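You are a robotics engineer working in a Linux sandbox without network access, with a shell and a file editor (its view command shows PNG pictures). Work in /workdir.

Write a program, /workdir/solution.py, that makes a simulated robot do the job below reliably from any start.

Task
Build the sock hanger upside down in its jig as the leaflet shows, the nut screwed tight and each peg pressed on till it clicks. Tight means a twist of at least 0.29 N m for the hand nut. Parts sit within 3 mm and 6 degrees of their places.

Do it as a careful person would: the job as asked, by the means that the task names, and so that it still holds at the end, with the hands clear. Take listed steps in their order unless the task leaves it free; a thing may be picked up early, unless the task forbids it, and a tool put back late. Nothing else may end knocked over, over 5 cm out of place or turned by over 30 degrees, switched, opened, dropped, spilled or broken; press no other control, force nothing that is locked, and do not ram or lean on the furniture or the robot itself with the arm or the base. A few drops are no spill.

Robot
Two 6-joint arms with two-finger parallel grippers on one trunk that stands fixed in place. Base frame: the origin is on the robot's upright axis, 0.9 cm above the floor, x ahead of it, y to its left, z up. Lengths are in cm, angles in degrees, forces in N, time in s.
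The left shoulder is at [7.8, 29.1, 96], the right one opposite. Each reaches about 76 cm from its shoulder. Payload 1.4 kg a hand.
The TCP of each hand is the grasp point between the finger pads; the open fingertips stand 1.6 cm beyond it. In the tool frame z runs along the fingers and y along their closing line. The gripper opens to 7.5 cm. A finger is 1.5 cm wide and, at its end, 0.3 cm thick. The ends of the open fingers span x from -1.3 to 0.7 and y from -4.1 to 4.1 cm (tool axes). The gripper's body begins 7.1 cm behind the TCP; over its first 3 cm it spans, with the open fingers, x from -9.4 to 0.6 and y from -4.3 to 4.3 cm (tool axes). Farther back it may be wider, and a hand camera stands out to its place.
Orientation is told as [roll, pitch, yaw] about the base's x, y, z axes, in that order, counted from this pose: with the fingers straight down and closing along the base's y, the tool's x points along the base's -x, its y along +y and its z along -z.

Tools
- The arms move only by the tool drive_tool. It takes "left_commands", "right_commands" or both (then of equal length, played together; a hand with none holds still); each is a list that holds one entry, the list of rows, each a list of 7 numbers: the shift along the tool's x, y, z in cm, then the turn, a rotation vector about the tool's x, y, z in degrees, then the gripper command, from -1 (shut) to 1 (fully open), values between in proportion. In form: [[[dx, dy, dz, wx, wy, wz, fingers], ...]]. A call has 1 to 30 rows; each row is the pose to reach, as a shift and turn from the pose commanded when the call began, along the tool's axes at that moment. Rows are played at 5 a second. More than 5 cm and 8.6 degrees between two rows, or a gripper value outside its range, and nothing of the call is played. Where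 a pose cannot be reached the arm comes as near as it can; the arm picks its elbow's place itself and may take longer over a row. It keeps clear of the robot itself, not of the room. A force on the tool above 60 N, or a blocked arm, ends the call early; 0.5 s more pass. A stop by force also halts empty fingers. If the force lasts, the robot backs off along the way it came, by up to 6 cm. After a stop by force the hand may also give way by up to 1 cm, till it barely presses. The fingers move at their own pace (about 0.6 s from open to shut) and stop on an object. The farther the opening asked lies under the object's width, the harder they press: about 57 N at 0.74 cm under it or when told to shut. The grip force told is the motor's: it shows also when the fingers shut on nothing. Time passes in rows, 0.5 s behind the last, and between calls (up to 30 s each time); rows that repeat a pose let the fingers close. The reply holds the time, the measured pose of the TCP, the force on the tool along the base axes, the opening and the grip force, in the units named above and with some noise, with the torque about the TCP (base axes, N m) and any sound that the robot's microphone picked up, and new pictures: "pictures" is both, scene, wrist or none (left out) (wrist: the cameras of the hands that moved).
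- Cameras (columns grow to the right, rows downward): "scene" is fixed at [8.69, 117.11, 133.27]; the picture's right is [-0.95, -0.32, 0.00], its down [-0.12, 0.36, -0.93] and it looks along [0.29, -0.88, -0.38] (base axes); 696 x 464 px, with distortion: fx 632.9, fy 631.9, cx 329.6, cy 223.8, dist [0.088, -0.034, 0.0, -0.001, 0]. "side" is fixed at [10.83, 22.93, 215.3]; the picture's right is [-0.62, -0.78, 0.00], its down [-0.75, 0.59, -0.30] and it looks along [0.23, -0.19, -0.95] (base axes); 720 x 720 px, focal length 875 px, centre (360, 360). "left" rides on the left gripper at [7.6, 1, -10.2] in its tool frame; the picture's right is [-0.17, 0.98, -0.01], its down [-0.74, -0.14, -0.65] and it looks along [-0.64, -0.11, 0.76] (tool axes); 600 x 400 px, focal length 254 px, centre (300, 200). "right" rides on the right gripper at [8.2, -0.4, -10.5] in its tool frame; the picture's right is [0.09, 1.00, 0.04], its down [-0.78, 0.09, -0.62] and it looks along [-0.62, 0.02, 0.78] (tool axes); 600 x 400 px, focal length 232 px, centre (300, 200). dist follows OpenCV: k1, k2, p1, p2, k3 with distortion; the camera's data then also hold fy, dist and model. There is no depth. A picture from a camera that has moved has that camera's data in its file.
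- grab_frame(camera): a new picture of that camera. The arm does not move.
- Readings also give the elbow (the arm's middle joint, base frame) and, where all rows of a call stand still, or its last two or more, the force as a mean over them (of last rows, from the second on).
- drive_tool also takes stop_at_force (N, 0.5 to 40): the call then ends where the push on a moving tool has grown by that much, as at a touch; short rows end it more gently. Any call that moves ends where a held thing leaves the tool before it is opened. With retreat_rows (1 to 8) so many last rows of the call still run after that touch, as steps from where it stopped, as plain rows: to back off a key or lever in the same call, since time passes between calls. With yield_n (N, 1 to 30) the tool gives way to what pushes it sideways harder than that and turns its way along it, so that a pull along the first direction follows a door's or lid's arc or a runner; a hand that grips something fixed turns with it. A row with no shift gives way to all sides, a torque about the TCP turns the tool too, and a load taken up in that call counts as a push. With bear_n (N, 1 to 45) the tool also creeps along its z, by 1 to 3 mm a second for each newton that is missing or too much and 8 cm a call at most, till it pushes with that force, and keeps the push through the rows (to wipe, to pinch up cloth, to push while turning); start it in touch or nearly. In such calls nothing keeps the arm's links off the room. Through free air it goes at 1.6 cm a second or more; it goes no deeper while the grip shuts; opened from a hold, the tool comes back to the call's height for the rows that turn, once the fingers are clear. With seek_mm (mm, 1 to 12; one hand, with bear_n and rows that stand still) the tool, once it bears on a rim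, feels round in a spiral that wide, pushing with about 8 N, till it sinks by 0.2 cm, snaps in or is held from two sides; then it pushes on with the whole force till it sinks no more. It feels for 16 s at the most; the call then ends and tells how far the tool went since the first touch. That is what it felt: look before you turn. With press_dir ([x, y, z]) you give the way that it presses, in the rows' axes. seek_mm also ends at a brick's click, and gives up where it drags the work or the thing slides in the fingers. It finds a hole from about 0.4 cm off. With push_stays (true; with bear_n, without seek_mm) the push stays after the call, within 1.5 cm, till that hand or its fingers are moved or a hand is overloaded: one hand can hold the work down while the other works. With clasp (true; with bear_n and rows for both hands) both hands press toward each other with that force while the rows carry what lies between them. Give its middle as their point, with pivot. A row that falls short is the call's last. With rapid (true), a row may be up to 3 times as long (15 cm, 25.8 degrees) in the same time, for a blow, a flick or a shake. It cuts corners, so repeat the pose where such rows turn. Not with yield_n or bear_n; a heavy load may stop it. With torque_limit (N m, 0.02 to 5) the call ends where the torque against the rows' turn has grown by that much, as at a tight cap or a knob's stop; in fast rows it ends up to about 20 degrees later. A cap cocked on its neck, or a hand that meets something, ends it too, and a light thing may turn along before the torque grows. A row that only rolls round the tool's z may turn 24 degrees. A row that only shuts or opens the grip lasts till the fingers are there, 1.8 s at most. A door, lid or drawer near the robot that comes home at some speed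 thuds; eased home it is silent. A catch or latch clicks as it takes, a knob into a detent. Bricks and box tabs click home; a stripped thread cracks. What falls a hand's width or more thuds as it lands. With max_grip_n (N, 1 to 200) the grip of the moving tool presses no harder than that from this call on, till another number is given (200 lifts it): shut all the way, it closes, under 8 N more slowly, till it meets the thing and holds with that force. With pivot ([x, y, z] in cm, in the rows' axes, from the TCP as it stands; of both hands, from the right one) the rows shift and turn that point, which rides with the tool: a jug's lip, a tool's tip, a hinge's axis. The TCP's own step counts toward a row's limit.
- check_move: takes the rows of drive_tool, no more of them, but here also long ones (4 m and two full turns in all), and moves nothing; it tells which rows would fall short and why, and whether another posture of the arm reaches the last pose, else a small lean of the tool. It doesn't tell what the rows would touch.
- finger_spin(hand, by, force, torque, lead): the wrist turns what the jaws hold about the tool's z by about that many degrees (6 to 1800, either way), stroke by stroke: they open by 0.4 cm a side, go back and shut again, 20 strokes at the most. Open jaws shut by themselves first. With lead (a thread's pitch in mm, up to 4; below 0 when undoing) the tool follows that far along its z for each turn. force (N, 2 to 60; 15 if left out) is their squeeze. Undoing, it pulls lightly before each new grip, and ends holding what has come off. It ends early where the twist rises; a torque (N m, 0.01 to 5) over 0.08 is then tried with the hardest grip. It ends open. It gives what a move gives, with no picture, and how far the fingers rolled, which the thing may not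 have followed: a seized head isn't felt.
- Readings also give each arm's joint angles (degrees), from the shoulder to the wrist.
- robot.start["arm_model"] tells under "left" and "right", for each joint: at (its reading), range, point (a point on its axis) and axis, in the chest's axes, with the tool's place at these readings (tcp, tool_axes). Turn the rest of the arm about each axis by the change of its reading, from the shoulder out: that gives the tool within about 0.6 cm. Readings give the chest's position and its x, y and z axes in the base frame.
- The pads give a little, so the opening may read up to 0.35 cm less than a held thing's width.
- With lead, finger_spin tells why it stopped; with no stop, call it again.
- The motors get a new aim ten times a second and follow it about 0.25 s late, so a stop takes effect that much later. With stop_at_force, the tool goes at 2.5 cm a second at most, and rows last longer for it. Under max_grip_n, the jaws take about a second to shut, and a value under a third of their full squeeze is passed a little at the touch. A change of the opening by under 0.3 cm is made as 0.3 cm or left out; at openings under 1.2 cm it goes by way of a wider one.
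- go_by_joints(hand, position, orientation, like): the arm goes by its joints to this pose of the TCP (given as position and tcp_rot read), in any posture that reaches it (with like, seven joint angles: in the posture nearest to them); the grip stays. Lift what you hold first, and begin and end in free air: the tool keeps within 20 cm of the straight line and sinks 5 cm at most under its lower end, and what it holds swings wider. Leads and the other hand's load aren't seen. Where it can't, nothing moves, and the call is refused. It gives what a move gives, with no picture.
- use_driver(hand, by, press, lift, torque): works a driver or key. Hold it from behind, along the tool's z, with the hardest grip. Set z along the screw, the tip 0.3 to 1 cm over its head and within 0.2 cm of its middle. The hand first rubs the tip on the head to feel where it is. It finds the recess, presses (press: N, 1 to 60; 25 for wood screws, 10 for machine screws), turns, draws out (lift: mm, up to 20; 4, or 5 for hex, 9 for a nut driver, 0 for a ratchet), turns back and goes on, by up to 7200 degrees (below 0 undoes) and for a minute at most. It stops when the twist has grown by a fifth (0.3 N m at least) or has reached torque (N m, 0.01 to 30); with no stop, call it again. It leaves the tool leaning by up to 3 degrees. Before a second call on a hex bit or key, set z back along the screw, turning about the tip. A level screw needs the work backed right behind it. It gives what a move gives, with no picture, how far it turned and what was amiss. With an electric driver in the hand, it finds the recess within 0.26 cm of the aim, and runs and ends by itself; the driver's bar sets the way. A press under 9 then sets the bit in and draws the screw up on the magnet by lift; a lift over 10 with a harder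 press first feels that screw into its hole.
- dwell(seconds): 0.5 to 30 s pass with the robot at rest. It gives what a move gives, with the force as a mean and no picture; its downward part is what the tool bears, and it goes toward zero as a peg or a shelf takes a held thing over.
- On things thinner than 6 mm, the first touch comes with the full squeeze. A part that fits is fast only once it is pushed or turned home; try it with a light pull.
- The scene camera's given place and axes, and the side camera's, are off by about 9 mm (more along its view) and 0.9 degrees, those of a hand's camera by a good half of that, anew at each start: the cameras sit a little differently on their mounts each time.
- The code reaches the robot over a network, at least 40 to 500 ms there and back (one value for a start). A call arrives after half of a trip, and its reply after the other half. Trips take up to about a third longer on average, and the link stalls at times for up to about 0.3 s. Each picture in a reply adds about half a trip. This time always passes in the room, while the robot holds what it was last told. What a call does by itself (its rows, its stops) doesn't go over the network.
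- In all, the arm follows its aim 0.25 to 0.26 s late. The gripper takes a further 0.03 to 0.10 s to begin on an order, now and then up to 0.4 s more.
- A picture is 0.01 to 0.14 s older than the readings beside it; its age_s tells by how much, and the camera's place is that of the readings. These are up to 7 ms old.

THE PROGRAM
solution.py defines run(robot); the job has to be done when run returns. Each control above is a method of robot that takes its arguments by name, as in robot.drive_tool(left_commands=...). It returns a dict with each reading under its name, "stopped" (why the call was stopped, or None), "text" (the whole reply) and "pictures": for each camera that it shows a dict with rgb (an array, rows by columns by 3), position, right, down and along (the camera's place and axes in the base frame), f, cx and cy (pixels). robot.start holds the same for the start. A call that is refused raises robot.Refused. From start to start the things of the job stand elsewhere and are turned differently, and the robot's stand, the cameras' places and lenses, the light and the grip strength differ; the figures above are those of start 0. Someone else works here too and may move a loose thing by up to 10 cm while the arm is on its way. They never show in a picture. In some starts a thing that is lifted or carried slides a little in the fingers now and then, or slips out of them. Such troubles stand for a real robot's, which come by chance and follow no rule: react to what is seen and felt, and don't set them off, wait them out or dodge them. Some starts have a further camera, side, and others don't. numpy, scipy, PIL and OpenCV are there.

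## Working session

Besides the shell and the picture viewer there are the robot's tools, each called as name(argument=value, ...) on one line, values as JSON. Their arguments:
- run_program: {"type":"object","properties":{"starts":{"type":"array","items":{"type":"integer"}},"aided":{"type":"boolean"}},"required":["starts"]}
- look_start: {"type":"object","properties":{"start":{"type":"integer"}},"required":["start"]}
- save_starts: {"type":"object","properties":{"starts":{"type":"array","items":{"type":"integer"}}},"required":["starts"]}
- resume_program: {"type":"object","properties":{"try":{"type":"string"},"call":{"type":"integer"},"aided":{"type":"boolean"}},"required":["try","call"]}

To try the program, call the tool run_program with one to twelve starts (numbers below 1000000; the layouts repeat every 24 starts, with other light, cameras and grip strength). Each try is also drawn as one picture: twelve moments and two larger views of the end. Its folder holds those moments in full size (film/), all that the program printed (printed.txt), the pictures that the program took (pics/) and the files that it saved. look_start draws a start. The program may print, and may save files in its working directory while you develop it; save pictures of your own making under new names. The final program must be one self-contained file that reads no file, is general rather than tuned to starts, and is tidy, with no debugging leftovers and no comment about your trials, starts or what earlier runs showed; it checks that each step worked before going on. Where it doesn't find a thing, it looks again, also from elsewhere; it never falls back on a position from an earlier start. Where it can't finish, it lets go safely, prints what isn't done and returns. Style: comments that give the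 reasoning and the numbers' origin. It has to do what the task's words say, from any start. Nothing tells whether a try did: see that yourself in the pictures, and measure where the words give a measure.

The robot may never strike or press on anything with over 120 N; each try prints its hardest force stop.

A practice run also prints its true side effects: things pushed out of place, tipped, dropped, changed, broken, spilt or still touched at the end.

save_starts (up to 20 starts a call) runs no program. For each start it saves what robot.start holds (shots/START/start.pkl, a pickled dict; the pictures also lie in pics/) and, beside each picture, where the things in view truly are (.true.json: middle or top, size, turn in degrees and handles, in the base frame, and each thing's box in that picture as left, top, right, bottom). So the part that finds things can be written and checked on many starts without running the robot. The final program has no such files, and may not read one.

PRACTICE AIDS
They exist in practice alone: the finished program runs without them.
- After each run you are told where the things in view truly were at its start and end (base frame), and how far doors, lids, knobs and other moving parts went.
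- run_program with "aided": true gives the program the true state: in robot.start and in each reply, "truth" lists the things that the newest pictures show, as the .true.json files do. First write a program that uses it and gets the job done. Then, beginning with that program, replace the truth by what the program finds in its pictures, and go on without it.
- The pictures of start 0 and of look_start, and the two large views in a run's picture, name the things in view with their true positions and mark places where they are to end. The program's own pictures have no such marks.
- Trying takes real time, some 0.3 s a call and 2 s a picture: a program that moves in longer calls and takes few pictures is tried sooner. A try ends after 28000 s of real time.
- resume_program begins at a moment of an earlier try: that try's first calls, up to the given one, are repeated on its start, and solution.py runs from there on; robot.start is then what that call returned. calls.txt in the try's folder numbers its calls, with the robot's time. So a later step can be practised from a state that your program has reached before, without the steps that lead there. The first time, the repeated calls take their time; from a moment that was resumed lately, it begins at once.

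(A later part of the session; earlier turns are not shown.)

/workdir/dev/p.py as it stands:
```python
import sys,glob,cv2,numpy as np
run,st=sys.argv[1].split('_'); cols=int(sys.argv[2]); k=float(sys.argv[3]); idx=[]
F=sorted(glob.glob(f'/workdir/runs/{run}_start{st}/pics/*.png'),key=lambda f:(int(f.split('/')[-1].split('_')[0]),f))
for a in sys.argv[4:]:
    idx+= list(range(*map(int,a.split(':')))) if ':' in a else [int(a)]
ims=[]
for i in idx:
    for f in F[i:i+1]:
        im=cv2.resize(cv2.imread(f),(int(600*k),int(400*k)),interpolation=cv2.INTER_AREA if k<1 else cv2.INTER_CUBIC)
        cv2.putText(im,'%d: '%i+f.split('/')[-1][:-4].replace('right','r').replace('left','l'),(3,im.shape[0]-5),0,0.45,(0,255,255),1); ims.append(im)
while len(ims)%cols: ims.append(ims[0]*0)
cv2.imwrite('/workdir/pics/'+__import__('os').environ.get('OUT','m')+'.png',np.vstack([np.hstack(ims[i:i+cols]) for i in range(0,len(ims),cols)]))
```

View /workdir/pics/m.png

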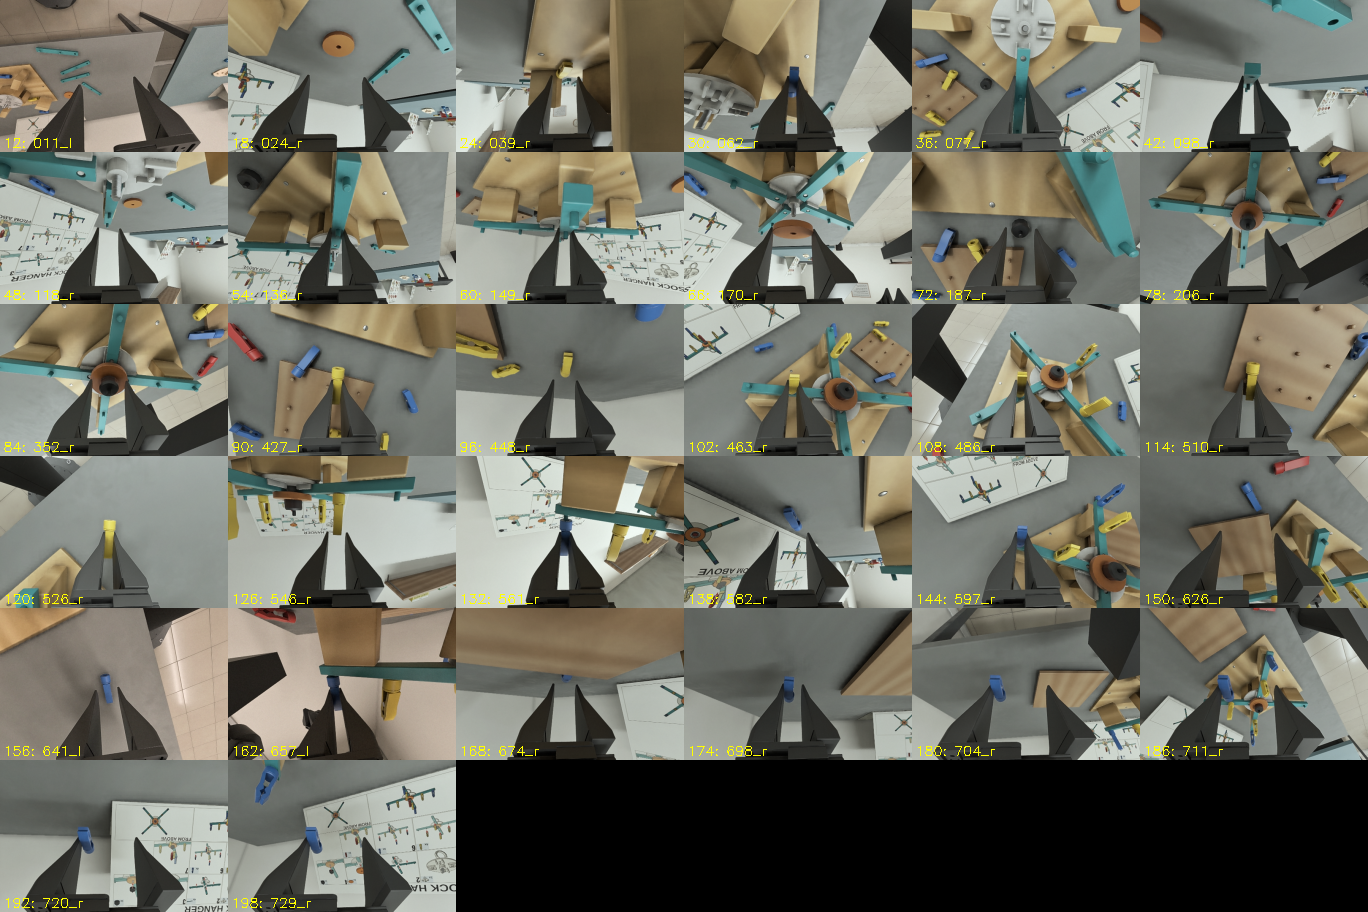

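```bash
cd /workdir; ls runs/059_start23/pics/*.png | tail -n 3; tail -n 2 runs/059_start23/calls.txt; python dev/p.py 059_23 6 0.38 110:122 146:152 164:176
```

```text
runs/059_start23/pics/807_right.png
runs/059_start23/pics/815_right.png
runs/059_start23/pics/816_right.png
759 1398.5 s drive_tool
760 1401.9 s drive_tool
```

View /workdir/pics/m.png

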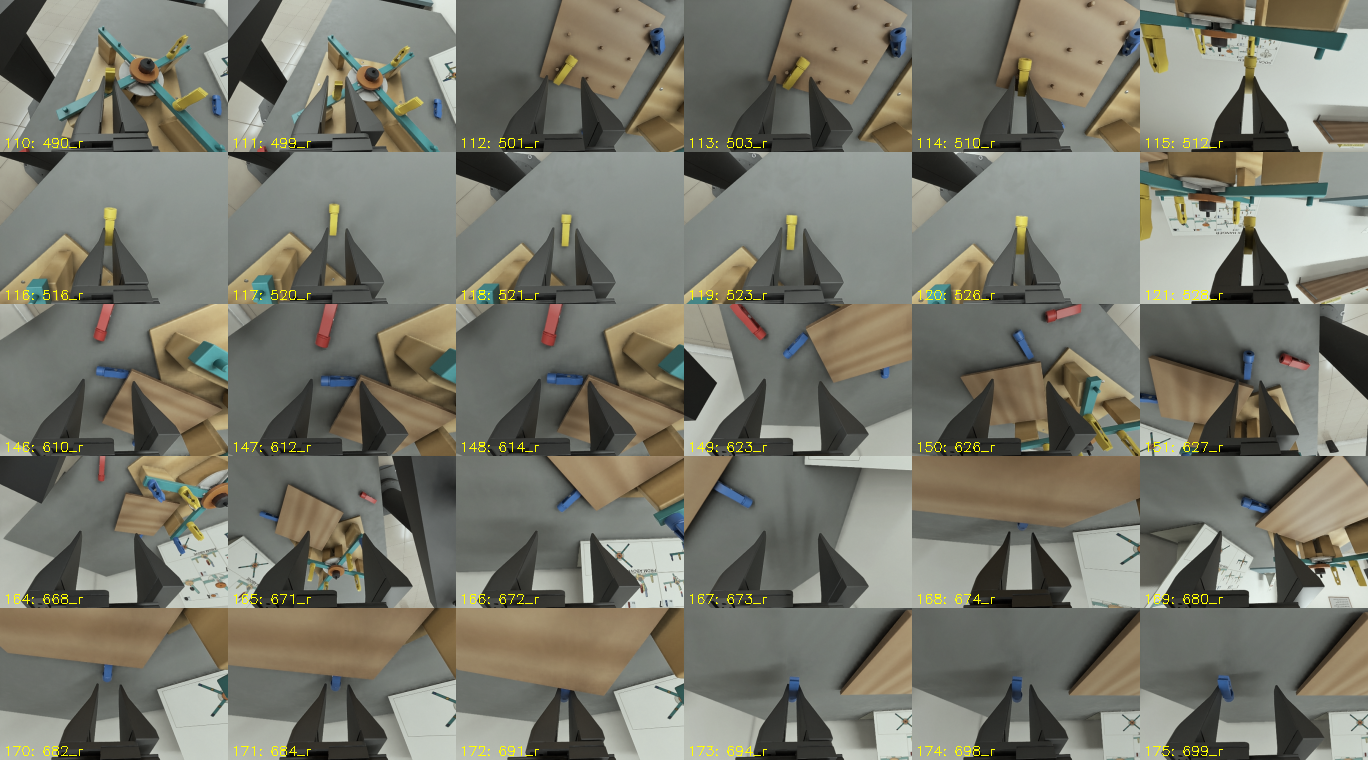

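```bash
cd /workdir; python dev/p.py 059_23 2 1.0 112 113 114 115; sed -n '/^class Planner/,$p' src/60_plan.py | grep -v '#DBG'
```

```text
class Planner:
    REGRIP = 4.0  # the cost of laying a part down on the way

    def __init__(self, place):
        self.place = place
        self.mistrust = collections.Counter()  # added costs of what has failed lately
        self.shunned = []  # places where a part did not come to rest on the table

    def free_table(self, things):
        """A map, in centimetres with the robot in its middle, of the room to these things and the known ground's rim."""
        free = np.zeros((240, 240), np.uint8)
        cv2.fillConvexPoly(free, cv2.convexHull(np.int32(self.place.ground + 120.5)), 1)
        free = cv2.dilate(free, np.ones((3, 3), np.uint8))
        for x, y, _ in self.shunned:
            cv2.circle(free, (int(x + 120.5), int(y + 120.5)), 4, 0, cv2.FILLED)
        for thing in things:
            for corners in thing.shape.corners:
                cv2.fillConvexPoly(free, cv2.convexHull(np.int32(apply(thing.pose, corners * self.place.scale)[:, :2] + 120.5)), 0)
        return cv2.distanceTransform(free, cv2.DIST_L2, 5).T

    def spots(self, part, least=1.9):
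        """Poses on the bare table that leave this much room, with their costs."""
        place = self.place
        free = self.free_table(thing for thing in place.things if thing is not part)
        rest = {"peg": turn(Y * 3) @ LYING[:3, :3].T}.get(part.kind, np.eye(3))
        grid = np.array(list(itertools.product(range(20, 70, 4), range(-68, 69, 4))))
        frames, costs = [], []
        for yaw in range(0, 360, 30):
            axes = turn(Z * yaw) @ rest
            points = CLOUDS[part.kind] * place.scale @ axes.T
            origins = grid - points[:, :2].mean(0)
            cells = np.int32(origins[:, None] + points[:, :2] + 120.5)
            for origin, room in zip(origins, free[cells[..., 0], cells[..., 1]].min(1)):
                if room > least:
                    frames.append(pose((*origin, place.table - points[:, 2].min()), axes))
                    costs.append(4 / min(room, 7) + 10 * (room < 1.9))
        return frames, costs

    def cost_of(self, hand, tool, gaps, obstacles, load=None):
        """The cost of coming down on a pose from above with the first gap between the fingers, and of the others there."""
        worst = 0.0
        for rise, gap in [(0, gap) for gap in gaps] + [(1.5, gaps[0]), (3.5, gaps[0])]:
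            links = hand.model.links_for(nudged(tool, Z * rise))
            if joint_room(hand.model.joints_for(links)) < 2:
                return math.inf
            worst = max(worst, self.place.cost_at(hand, links, min(gap, hand.OPEN), obstacles, load))
            if worst >= CLASH:
                return math.inf
        return worst

    def spot_for(self, hand):
        """A pose of the tool that lays the held part on the table: flat or nearly, or else with the fingers as in a usual grip."""
        place, part = self.place, hand.held
        frames, spot_costs = self.spots(part, 0.9)
        if not place.heights(apply(hand.source, CLOUDS[part.kind] * place.scale), ("jig", "board", *PARTS)).any():
            frames, spot_costs = frames + [hand.source], spot_costs + [8]  # back to where it came from
        flat = inverse(part.frame)
        if part.kind == "peg":  # any side of it may be up
            flat = pose(axes=turn(-Z * heading(-flat[:3, 2]))) @ flat
        pitches = 0, -5, 5, -12, 12
        grips = [flat @ pose(axes=turn(Y * pitch)) for pitch in pitches] + [GRASPS[part.kind][4].tool]
        tools = place.grounded(hand, np.vstack([np.reshape(frames, (-1, 4, 4)) @ grip for grip in grips]))
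        room = joint_room(hand.model.links_for(tools))
        costs = np.add.outer(np.abs([*pitches, 20]), spot_costs).ravel() + 6 / np.clip(room, 2, 25)
        costs += norm(tools[:, :3, 3] - part.position) / 40
        costs += 6 * ramp(norm((tools[:, :3, 3] - MOUNT[hand.side])[:, :2]), 45, 65)  # far out, it is hard to pick up again
        least, best = math.inf, None
        for index in np.argsort(costs):
            if costs[index] < least and room[index] > 2:
                total = costs[index] + self.cost_of(hand, nudged(tools[index], Z * 0.3), [hand.gap + SPARE], place.obstacles(hand))
                if total < least:
                    least, best = total, tools[index]
        if best is None:
            raise Setback(f"there is no spot for the {part.kind}")
        return best

    def roofed(self, part, ghosts):
        """Whether a part would catch on the hanger if it were lifted straight up."""
        place = self.place
        above = place.cloud(part) * (1, 1, 0) + Z * place.hub.position[2]
        return any(thing.shape.distances(apply(inverse(thing.pose), above) / place.scale, 1).min() < 0.3
                   for thing in (*place.things, *ghosts) if thing.mounted)

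    def plan(self, part, seats, relays, ghosts=(), direct=True, wielder=None):
        """The first leg of the cheapest way to one of the seats, or into the hand that is to wield it as a stick; or None.

        Costs start as reach alone; the costly check for room is made only for what lies on the best way so far.
        """
        place, kind = self.place, part.kind
        grasps, skews = GRASPS[kind], SKEWS[kind]
        grips = list(itertools.product(place.hands, grasps))
        lying = nudged(bearing(part), Z * max(place.table - place.cloud(part)[:, 2].min(), 0))  # whatever the estimate's error
        goals = [(seat, seat.pose(place.scale) @ pose(axes=turn(Z * yaw))) for seat in seats for yaw in ((0,) if kind == "arm" else ALL_ROUND)]
        goals = goals or [(None, lying)]
        spots, spot_costs = self.spots(part) if relays else ([], [])
        # One row for each skew at the start, then for each goal, then for each spot; one column for each grip.
        starts, spans, tolls = approaches(kind)
        ends = np.array([frame for _, frame in goals] + spots)[:, None] @ np.array([grasp.tool for grasp in grasps])
        tools = np.concatenate([lying @ starts, ends])
        is_start, is_goal, is_spot = np.split(np.arange(len(tools)), (len(skews), len(skews) + len(goals)))
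        links = np.concatenate([hand.model.links_for(tools) for hand in place.hands], 1)
        room = joint_room(links)
        costs = np.where(room < 2, np.inf, 6 / np.clip(room, 2, 25))
        costs += np.interp(np.abs(links[..., 4]), (45, 68, 78), (0, 1, 6))  # near 90 degrees the wrist is singular
        costs += 5 * ramp(np.abs(links[..., 5]), 108, 116)  # a part may sit some degrees askew in the fingers
        costs += [(grasp.cost + self.mistrust[hand, grasp.yaw, grasp.tilt]) / 2 for hand, grasp in grips]
        costs[is_start] += np.tile(tolls, 2) + 10 * self.roofed(part, ghosts)
        costs[is_goal] += [0 if grasp.final else np.inf for _, grasp in grips]
        costs[is_spot] += np.reshape(spot_costs, (-1, 1))
        unchecked, haste = np.ones(costs.shape, bool), 0.5
        if wielder:
            costs[is_goal] = [0 if hand is wielder and grasp in STICK_GRASPS else np.inf for hand, grasp in grips]
            unchecked[is_goal] = False
        for _ in range(2500):
            # The longer the search, the more it favours what it has checked already.
            way = self.cheapest(costs + unchecked * haste, is_start, is_goal, is_spot, direct)
            if way is None:
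                return None
            fresh = [step for step in way if unchecked[step]]
            if not fresh:
                (start, grip), (end, _) = way[:2]
                hand, grasp = grips[grip]
                total = sum(costs[step] for step in way) + self.REGRIP * (len(way) / 2 - 1)
                seat = goals[end - len(skews)][0] if len(way) == 2 else None
                tool = None if wielder and len(way) == 2 else tools[end, grip % len(grasps)]
                return Leg(total, costs[start, grip], hand, part, grasp, skews[start], tool, seat)
            for row, grip in fresh:
                hand, grasp = grips[grip]
                span = spans[row, grip % len(grasps)] if row in is_start else grasp.width
                obstacles = place.obstacles(hand, part) + ([] if row in is_goal else list(ghosts))
                gaps = span * place.scale + SPARE, grasp.width * place.scale
                costs[row, grip] += self.cost_of(hand, tools[row, grip % len(grasps)], gaps, obstacles)
                unchecked[row, grip] = False
                if costs[row, grip] == math.inf:
                    break
            else:
                haste += 0.05
        return None

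    def cheapest(self, costs, starts, goals, spots, direct):
        """The cheapest chain of (row, grip) pairs from a start to a goal, with up to three regrips."""
        grips = np.arange(costs.shape[1])
        first, last = starts[costs[starts].argmin(0)], goals[costs[goals].argmin(0)]
        to_go, stages, best, way = costs[last, grips], [], math.inf, None
        for regrips in range(4 if len(spots) else 1):
            if regrips:
                onward = costs[spots] + to_go
                via = costs[spots] + onward.min(1)[:, None] + self.REGRIP
                to_go = via.min(0)
                stages.insert(0, (via.argmin(0), onward.argmin(1)))
            totals = costs[first, grips] + to_go
            if totals.min() < best and (regrips or direct):
                best, grip = totals.min(), totals.argmin()
                way = [(first[grip], grip)]
                for spot_of, grip_of in stages:
                    spot = spot_of[grip]
                    way += [(spots[spot], grip), (spots[spot], grip_of[spot])]
                    grip = grip_of[spot]
                way.append((last[grip], grip))
        return way
```

View /workdir/pics/m.png

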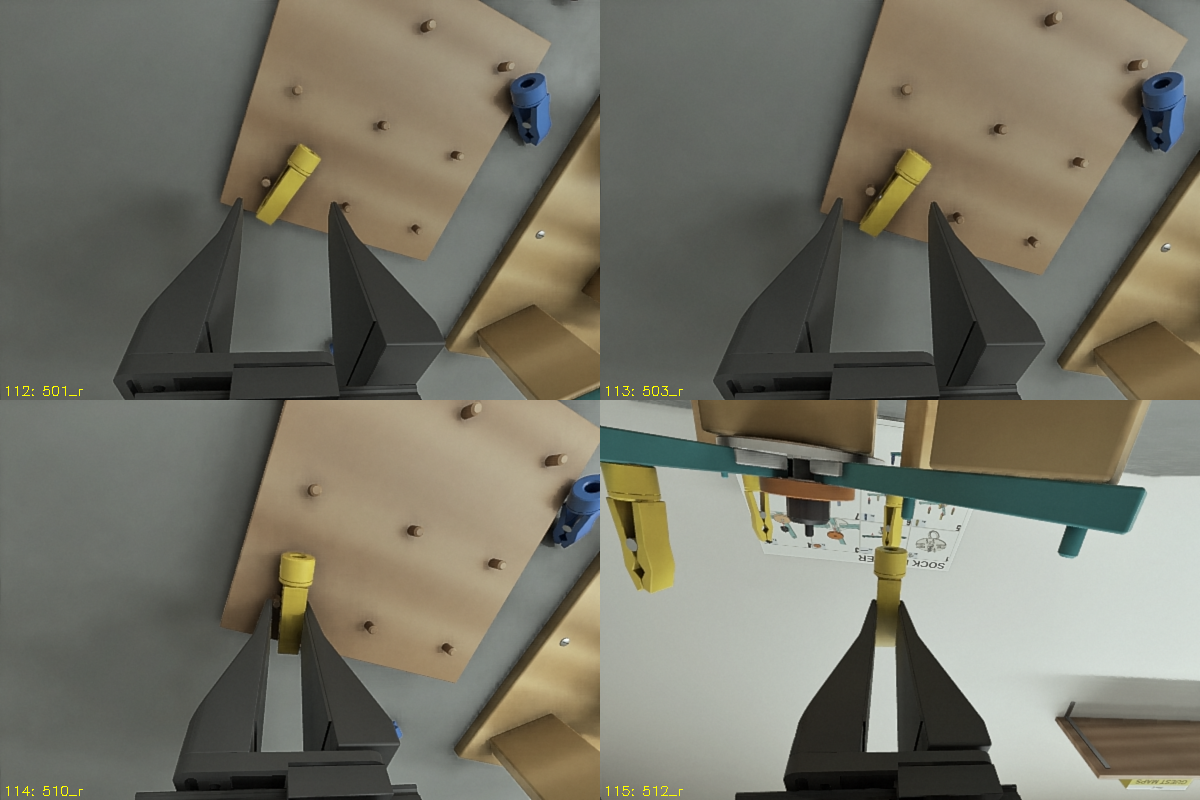

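```bash
cd /workdir; awk '$2>440 && $2<452 || $2>845 && $2<852' runs/059_start86/calls.txt | head; python dev/p.py 059_86 6 0.38 70:160:3
```

```text
186 440.5 s drive_tool
187 441.7 s drive_tool
188 442.8 s drive_tool
189 443.8 s drive_tool
190 444.8 s drive_tool
191 445.8 s drive_tool
192 446.8 s drive_tool
193 447.9 s drive_tool
194 449.9 s drive_tool
195 450.9 s drive_tool
```

View /workdir/pics/m.png

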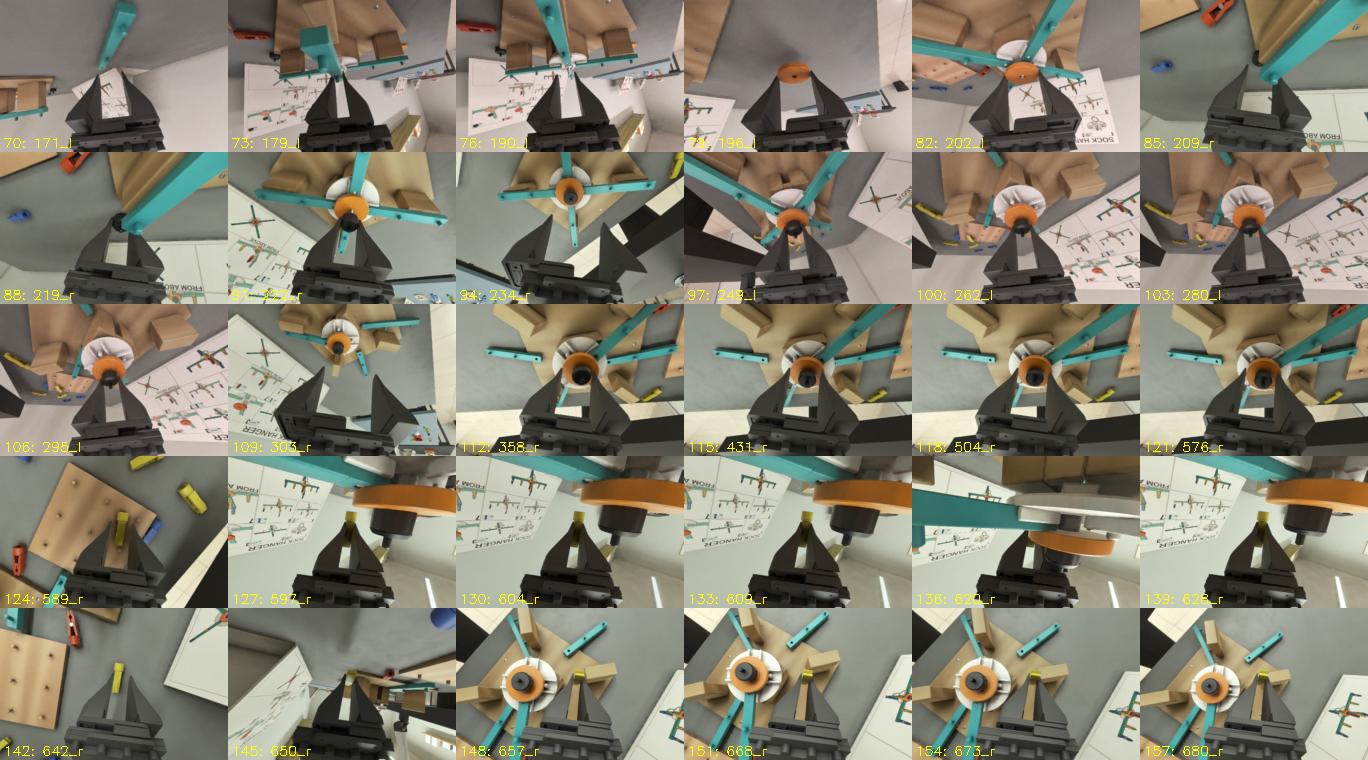

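```bash
cd /workdir; python - <<'E'
import glob,cv2,numpy as np
F=sorted(glob.glob('/workdir/runs/059_start86/pics/*.png'),key=lambda f:(int(f.split('/')[-1].split('_')[0]),f))
ims=[]
for i in range(89,101):
    im=cv2.imread(F[i])[20:260,170:450]; im=cv2.resize(im,None,fx=1.2,fy=1.2,interpolation=cv2.INTER_CUBIC)
    im=(255*(im/255.)**0.7).astype(np.uint8)
    cv2.putText(im,'%d: '%i+F[i].split('/')[-1][:-4],(3,im.shape[0]-5),0,0.5,(0,255,255),1); ims.append(im)
cv2.imwrite('/workdir/pics/m.png',np.vstack([np.hstack(ims[i:i+4]) for i in range(0,12,4)]))
E
grep -v '#DBG' src/55_find.py | sed -n '/^class Finder/,$p'
```

```text
class Finder(Workplace):
    def __init__(self, robot):
        super().__init__(robot)
        self.ground, self.eyes, self.last_seen, self.glimpses = None, [], {}, {}

    def recall(self, hand, picture):
        """Put an arm's model back to where a picture was taken."""
        self.estimator.arm_moved(hand.model, picture.joints)
        picture.pose = hand.model.camera

    def find_fixture(self, views, kind, material, layers, period, table):
        """Search all pictures at once. A layer is (material, points of a level outline, width of its rim, weight)."""
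        grid, yaws = level_grid((45, 0), 80, 1.0), np.arange(0, period, 5)
        scores = np.zeros((len(yaws), *grid.shape[:2]))
        clear = [~(picture.hidden | picture.mask(self.things + [self.shelf], self.scale, 3)) for _, picture in views]
        votes = {look: [(2 * likeness(picture.rgb, look) - 1) * free for (_, picture), free in zip(views, clear)]
                 for look in {layer[0] for layer in layers}}
        for look, points, rim, weight in layers:
            level = grid + Z * (table + points[0, 2])
            total, count = (sum(seen_from_above(picture, image, level) for (_, picture), image in zip(views, images))
                            for images in (votes[look], clear))
            evidence = np.float32(total / (count + 1))
            scores += [weight * cv2.filter2D(evidence, -1, footprint(points, yaw, 1.0, rim)) for yaw in yaws]
        if kind == "leaflet":  # it faces the robot and can't stand in the jig
            scores[np.abs(angle_gap(yaws[:, None, None], np.arctan2(grid[..., 1], grid[..., 0]) / RAD)) > 45] = -np.inf
            scores[:, norm((grid - self.jig.position)[..., :2]) < 18] = -np.inf
        found = []
        for _, position, yaw in best_places(scores, grid, yaws, 3, 5):
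            thing = Thing(kind, SHAPES[kind], material, pose(position + Z * table, turn(Z * yaw)), scales=kind != "leaflet")
            slack = doubt((1.3, 1.3, 1.0 if kind == "jig" else 0.02), (0.05, 5 if kind == "leaflet" else 0.05, 3), turn(Z * yaw))
            worth = []
            for hand, picture in views:
                self.recall(hand, picture)
                fit = self.fit(hand, picture, thing, slack)
                worth.append(fit.support**2 * fit.outline)
            found.append((sum(worth), thing, worth))
        _, thing, worth = max(found, key=lambda entry: entry[0])
        self.estimator.put(thing, slack, self.jig)
        # Weak evidence first, while the arms' errors are large; the leaflet's print is easily taken for its edge.
        for scatter, index in itertools.product((200, 60 if kind == "leaflet" else 15), np.argsort(worth)[::-1]):
            self.recall(*views[index])
            thing.trust += self.track(*views[index], thing, scatter, 0.45)
        if not thing.trust and kind != "leaflet":  # an unsure leaflet is still worth keeping clear of
            self.estimator.forget(thing)
            return None
        return thing

    def find_fixtures(self, views):
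        """Find the jig with its hub, the pin board and the leaflet."""
        plate, top = SHAPES["jig"].corners[0][4:], circle(4, DECK)
        self.jig = self.find_fixture(views, "jig", "wood", [("wood", plate, 4, 1), ("white", top, 0, 0.5)], 90, TABLE_GUESS)
        if self.jig is None:
            raise Setback("the jig is not in sight")
        self.hub = Thing("hub", SHAPES["hub"], "white", self.jig.pose @ pose(Z * DECK * self.scale))
        self.hub.mounted = True
        self.estimator.put(self.hub, doubt((0.08, 0.08, 0.03), (0.1, 0.1, 0.8)), self.jig)
        self.find_fixture(views, "board", "wood", [("wood", SHAPES["board"].corners[0][4:], 3, 1)], 90, self.table)
        self.find_fixture(views, "leaflet", "white", leaflet_layers(), 360, self.table)

    def heights(self, points, kinds=("jig", "board"), but=None):
        """The height above the table of what lies under each point, up to a part's thickness above the plates."""
        levels = np.arange(0.1, 2.6, 0.2) * self.scale
        probes = (points[:, None] * (1, 1, 0) + np.outer(self.table + levels, Z)).reshape(-1, 3)
        filled = np.zeros(len(probes), bool)
        for thing in self.things:
            if thing is not but and thing.holder is None and thing.kind in kinds:
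                filled |= thing.shape.distances(apply(inverse(thing.pose), probes) / self.scale, 0.1) < 0
        return (filled.reshape(len(points), -1) * (levels + 0.1 * self.scale)).max(1)

    def resting(self, kind, position, yaw, but=None):
        """The pose of a part that lies there with its middle lowest, and its doubt, which is larger near a step."""
        frame = pose((*position[:2], self.table), turn(Z * yaw))
        rest = pose(RESTS[kind][:3, 3] * self.scale, RESTS[kind][:3, :3])
        cloud = apply(rest, CLOUDS[kind] * self.scale)
        even = np.ptp(self.heights(apply(frame, cloud * (1.05, 1.2, 1)), ("jig", "board", *PARTS), but)) < 0.1
        lift, tilt = (0.03, 0.5) if even else (0.2, 3 if kind == "arm" else 7)
        spin = (12, max(tilt, 2), 7) if kind == "peg" else (tilt, tilt, 5)
        along = np.linspace(cloud[:, 0].min(), cloud[:, 0].max(), 21)
        under = np.minimum(self.heights(apply(frame, np.outer(along, X))), PLATE * self.scale)
        slopes = np.linspace(-0.3, 0.3, 31)
        middles = (under - np.outer(slopes, along)).max(1)
        propped = pose(Z * middles.min(), turn(-Y * math.atan(slopes[middles.argmin()]) / RAD))
        return frame @ propped @ rest, doubt((0.35, 0.35, lift), spin, frame[:3, :3])

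    def other_ways(self, part):
        """Poses that look much like a part's own: the same way round, and end for end."""
        ends = [part.pose]
        if part.kind in ("arm", "peg"):
            middle = Z * PEG_LENGTH / 2 * self.scale if part.kind == "peg" else 0 * Z
            along = part.pose[:3, 2 if part.kind == "peg" else 0]
            aside = unit(np.cross(Z, along))
            flip = turn(180 * np.cross(along, aside)) @ turn(aside * 6 * (part.kind == "peg"))
            ends.append(nudged(part.pose @ pose(middle), 0, turn_of(flip)) @ pose(-middle))
        rolls = range(0, 180, {"peg": 90, "standing peg": 45}.get(part.kind, 180))
        return [[end @ pose(axes=turn(Z * roll)) for roll in rolls] for end in ends]

    def try_ways(self, hand, picture, part, slack):
        """The best fit for each way round of a part."""
        others = [thing for thing in self.screens() if thing is not part]
        fits = []
        for frames in self.other_ways(part):
            twins = [Thing(part.kind, part.shape, part.material, frame) for frame in frames]
            for twin in twins:
                twin.tints = part.tints
            fits.append(max((self.estimator.fit(hand.model, picture, twin, others, slack) for twin in twins),
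                            key=lambda fit: fit.merit))
        return fits

    def review(self, hand, picture, part):
        """Check a loose part against a picture: is it still there, and which way round? Tells whether it was seen."""
        middle = self.middle(part)
        if not picture.contains(middle):
            return False
        sharpness = min(picture.focal[0] / norm(middle - picture.pose[:3, 3]) / 10, 1.5)**2  # 1 at 10 pixels a cm
        fits = self.try_ways(hand, picture, part, doubt((0.2, 0.2, 0.1), 5 if part.kind == "peg" else 2))
        weight = sharpness * min(fit.shown for fit in fits)**2
        support = max(fit.support for fit in fits)
        part.trust = min(part.trust + weight * np.interp(support, (0.35, 0.6, 0.8), (-3, 0, 1)), 2)
        if part.trust < 0:
            self.lose(part)
        if support < 0.6:
            return False
        part.bias = min(part.bias + weight * (fits[0].merit - fits[-1].merit), 0.3)
        best = fits[0] if part.bias >= 0 else fits[-1]
        if not np.allclose(best.start, part.pose) and (part.bias < 0 or weight > 0.4):
            self.enter(part, best.start)
        part.bias = abs(part.bias)
        self.estimator.loosen(part, doubt((0.05, 0.05, 0.01), 0.5))
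        if self.track(hand, picture, part):
            return True
        self.enter(part, best.pose)  # it has been pushed a little
        return self.track(hand, picture, part)

    def lose(self, part):
        self.last_seen[part.material] = self.glimpses[part.material] = self.middle(part)
        self.estimator.forget(part)

    def enter(self, part, frame):
        middle = apply(frame, part.shape.middle * self.scale)
        part.frame = frame
        yaw = heading(frame[:3, 2 if part.kind == "peg" else 0])
        self.estimator.put(part, self.resting(part.kind, middle, yaw, part)[1], self.jig)

    def discover(self, hand, picture, material):
        """Enter the parts of one colour that a picture shows and that aren't known yet."""
        kind = KIT[material][0]
        outline = apply(RESTS[kind], CLOUDS[kind]) * self.scale
        height = self.table + outline[:, 2].mean()
        like = likeness(picture.rgb, material)
        if material in ("yellow", "orange", "red"):  # on and near wood, only what is more vivid than the wood counts
            wood = self.jig.tints.get(hand.side, COLOURS["wood"][::2])
            hue, saturation, _ = hsv(picture.rgb)
            like *= ramp(np.abs(angle_gap(hue, wood[0])) / 50 + saturation - wood[1], 0.1, 0.25)
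        blind = picture.hidden | picture.mask([self.shelf] + [t for t in self.things if t.kind == "leaflet"], self.scale, 3)
        known = picture.mask([thing for thing in self.things if thing.kind in PARTS], self.scale, 2)
        count, labels, boxes, centres = cv2.connectedComponentsWithStats(np.uint8((like > 0.5) & ~blind & ~known))
        area = cv2.contourArea(cv2.convexHull(np.float32(outline[:, :2])))
        yaws = np.arange(0, 180, {"arm": 6, "peg": 12}.get(kind, 180))
        for label in range(1, count):
            centre = picture.on_level(centres[label], height)
            reach = norm(centre - picture.pose[:3, 3])
            share = boxes[label, cv2.CC_STAT_AREA] * (picture.project(centre)[1] / picture.focal[0])**2 / area
            if not 0.2 < share < 8 or reach > 55:
                continue
            grid = level_grid(centre, 2 * SHAPES[kind].radius + 3, 0.25)
            level = grid + Z * (height + min(self.heights(centre[None])[0], PLATE))
            blob = cv2.dilate(np.uint8(labels == label), np.ones((5, 5), np.uint8)) * like
            for _ in range(1 + int(share)):
                plan = seen_from_above(picture, blob * ~known, level)
                scores = np.array([cv2.filter2D(plan, -1, footprint(outline, yaw, 0.25, 0.5)) for yaw in yaws])
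                places = [place for place in best_places(scores, grid, yaws, 2, 1.0) if place[0] > 0.2]
                part = next(filter(None, (self.prove(hand, picture, material, *place[1:]) for place in places)), None)
                if part is None:
                    break
                known |= picture.mask([part], self.scale, 2)

    def prove(self, hand, picture, material, position, yaw):
        """Enter a part that is thought to lie there, if its edges bear that out."""
        def attempt(kind, position):
            frame, slack = self.resting(kind, position, yaw)
            fits = self.try_ways(hand, picture, Thing(kind, SHAPES[kind], material, frame), slack)
            return max(fits, key=lambda fit: fit.merit), slack

        fit, slack = attempt(KIT[material][0], position)
        if fit.thing.kind == "peg":  # one that stands looks much like one that lies farther off
            middle = self.middle(fit.thing)
            upright = attempt("standing peg", picture.on_level(picture.project(middle)[0], middle[2] + PEG_LENGTH / 2 - PEG_RADIUS))
            if upright[0].merit > fit.merit + 0.1:
                fit, slack = upright
        middle = apply(fit.pose, fit.thing.shape.middle * self.scale)
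        taken = any(thing.shape.distances(apply(inverse(thing.pose), middle[None]) / self.scale, 1)[0] < 0.25
                    for thing in self.things if thing.kind in PARTS)
        if taken:
            return None
        # Where it has been glimpsed before, less of it needs to show: a part close behind the jig's block never shows whole.
        least = 0.35 if norm(middle - self.glimpses.get(material, 0)) < 3 and fit.support > 0.8 else 0.6
        if fit.support < 0.72 or fit.shown < least or fit.surprise > 5:
            if fit.support > 0.6:
                self.glimpses[material] = middle
            return None
        part = fit.thing
        self.estimator.put(part, slack, self.jig)
        self.estimator.believe(hand.model, fit, 3)
        self.review(hand, picture, part)
        return part

    def scan(self, hand, picture):
        """Bring everything that a picture shows up to date; gives the loose parts that were seen again."""
        for thing in self.things:
            if thing.kind in ("jig", "board"):
                self.track(hand, picture, thing)
        seen = [part for part in self.loose() if self.review(hand, picture, part)]
        for material, (_, count) in KIT.items():
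            if sum(t.material == material and (t.mounted or t in seen or t.holder is not None) for t in self.things) < count:
                self.discover(hand, picture, material)
        return seen

    def loose(self, material=None):
        return [thing for thing in self.things if thing.kind in PARTS and not thing.mounted
                and thing.holder is None and material in (None, thing.material)]

    def in_sight(self, eye, points):
        """Which points no fixture and no mounted part hides from an eye."""
        free = np.ones(len(points), bool)
        for thing in self.things + [self.shelf]:
            if thing.mounted or thing.kind not in PARTS:
                into, size = inverse(thing.pose), self.scale if thing.scales else 1.0
                free &= ~thing.shape.hides(apply(into, eye) / size, apply(into, points) / size)
        return free

    def inspect(self, target):
        """Take a close picture of a place, from another side than the last times; gives the hand and the picture."""
        options = []
        around = target + circle(2.2, 0.3, sides=8)
        for hand, swivel, tilt, reach in itertools.product(self.hands, (0, -35, 35, -75, 75, -90, 90), (-15, 0, 15, 30), (20, 25, 32)):
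            outward, camera = heading(target - MOUNT[hand.side]), hand.model.camera_on_tool
            axes = tool_axes(outward + swivel, tilt)
            # The place is to show a little above the picture's middle, clear of the fingers.
            eye = target - axes @ camera[:3, :3] @ turn(X * 18) @ Z * reach
            if abs(swivel) == 90:  # with the place at the picture's side, the tool can lean, and the camera gets farther out
                axes = turn(-30 * turn(Z * outward)[:, 1]) @ axes
            links = hand.model.links_for(pose(eye - axes @ camera[:3, 3], axes))
            if joint_room(hand.model.joints_for(links)) > 1:
                cost = reach / 8 + abs(swivel) / 80 + abs(tilt) / 40 + 8 * np.mean(~self.in_sight(eye, around))
                cost += sum(3 * ramp(norm(eye - old), 12, 0) for old in self.eyes[-12:]) + 0.4 * hand.parked
                options.append((cost, hand, links, eye))
        for _, hand, links, eye in sorted(options, key=lambda option: option[0]):
            if self.cost_at(hand, links, hand.OPEN, self.obstacles(hand), hand.load, 1.5) < 0.5:
                self.eyes.append(eye)
                self.travel(hand, links, None if hand.held else hand.OPEN, picture=True)
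                return hand, hand.picture()
        raise Setback("no camera can get near that place")

    def search(self, material, count):
        """Look over the table, beginning where such a part was glimpsed or last seen, till enough of them are known."""
        points = level_grid((45, 0), 80, 4).reshape(-1, 3) + Z * (self.table + 1.5)
        hull = cv2.convexHull(np.float32(self.ground))
        beyond = np.array([-cv2.pointPolygonTest(hull, (float(x), float(y)), True) for x, y, _ in points])
        order = norm(points - self.last_seen.get(material, self.jig.position)) + 3 * np.maximum(beyond, 0)
        left = (beyond < 18) & (self.heights(points) < 2)
        looked = []
        for _ in range(30):
            if len(self.loose(material)) >= count or not left.any():
                break
            target = self.glimpses.get(material)
            if target is None or self.heights(target[None], PARTS)[0] or sum(norm(target - old) < 4 for old in looked) > 2:
                target = points[left][order[left].argmin()]
            looked.append(target)
            left &= norm(points - target) > 5
            with contextlib.suppress(Setback):
                hand, picture = self.inspect(target)
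                self.scan(hand, picture)
                eye = picture.pose[:3, 3]
                shown = seen_from_above(picture, ~picture.hidden, points[None])[0] > 0.5
                whole = [self.in_sight(eye, points + shift) for shift in circle(1.5, 0, sides=3)]
                left &= ~(shown & picture.contains(points, 25) & np.all(whole, 0) & (norm(points - eye) < 34))

    def gather(self, material, count, enough=None):
        """Make sure of this many loose parts of a colour, or of enough to go on: where and which way round they lie."""
        for _ in range(2):
            self.search(material, enough or count)
            for part, _ in itertools.product(self.loose(material), range(2)):
                if part in self.things and (part.trust < 1 or part.bias < {"arm": 0.04, "peg": 0.12}.get(part.kind, 0)):
                    with contextlib.suppress(Setback):
                        self.scan(*self.inspect(self.middle(part)))
            for part in sorted(self.loose(material), key=lambda part: -part.trust)[count:]:
                self.estimator.forget(part)  # more than the kit has

    def survey(self):
        """Calibrate the cameras, sweep them over the table from above the leaflet's height, and find everything."""
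        views = []
        for hand in self.hands:
            self.calibrate(hand)
            hand.follow([hand.park], opening=hand.OPEN, picture=True)
            views.append((hand, hand.picture()))
        for hand in self.hands:
            for outward, *others in ((45, 8, -8, 82), (0, 15, -22, 77), (-45, 15, -22, 77), (-55, 0, 3, 84), (-10, 0, 3, 84)):
                hand.follow([np.array([outward * np.sign(hand.park[0]), *others, 0, 0])], picture=True)
                views.append((hand, hand.picture()))
            hand.follow([hand.park])
        try:
            self.find_fixtures(views)
            for view in views:
                self.recall(*view)
                self.scan(*view)
        finally:
            for hand in self.hands:
                hand.read(hand.reply)
        self.mark_ground()
        return True

    def take_stock(self):
        for material, (_, count) in KIT.items():
            self.gather(material, count)
        self.mark_ground()
        return True

    def mark_ground(self):
        """The table reaches as far as things stand on it, and presumably a little farther sideways; lay_down feels for it."""
        corners = [apply(thing.pose, thing.shape.corners[0] * self.scale) for thing in self.things if thing.trust >= 1]
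        self.ground = feet = np.vstack([points[points[:, 2] < self.table + 3, :2] for points in corners])
        for thing, side in itertools.product(self.things, (70, -70)):
            if thing.kind == "leaflet" and thing.trust >= 1:  # it faces the table's front edge
                self.ground = np.vstack([self.ground, feet + 12 * turn(Z * (heading(thing.pose[:3, 0]) + side))[:2, 0]])
```

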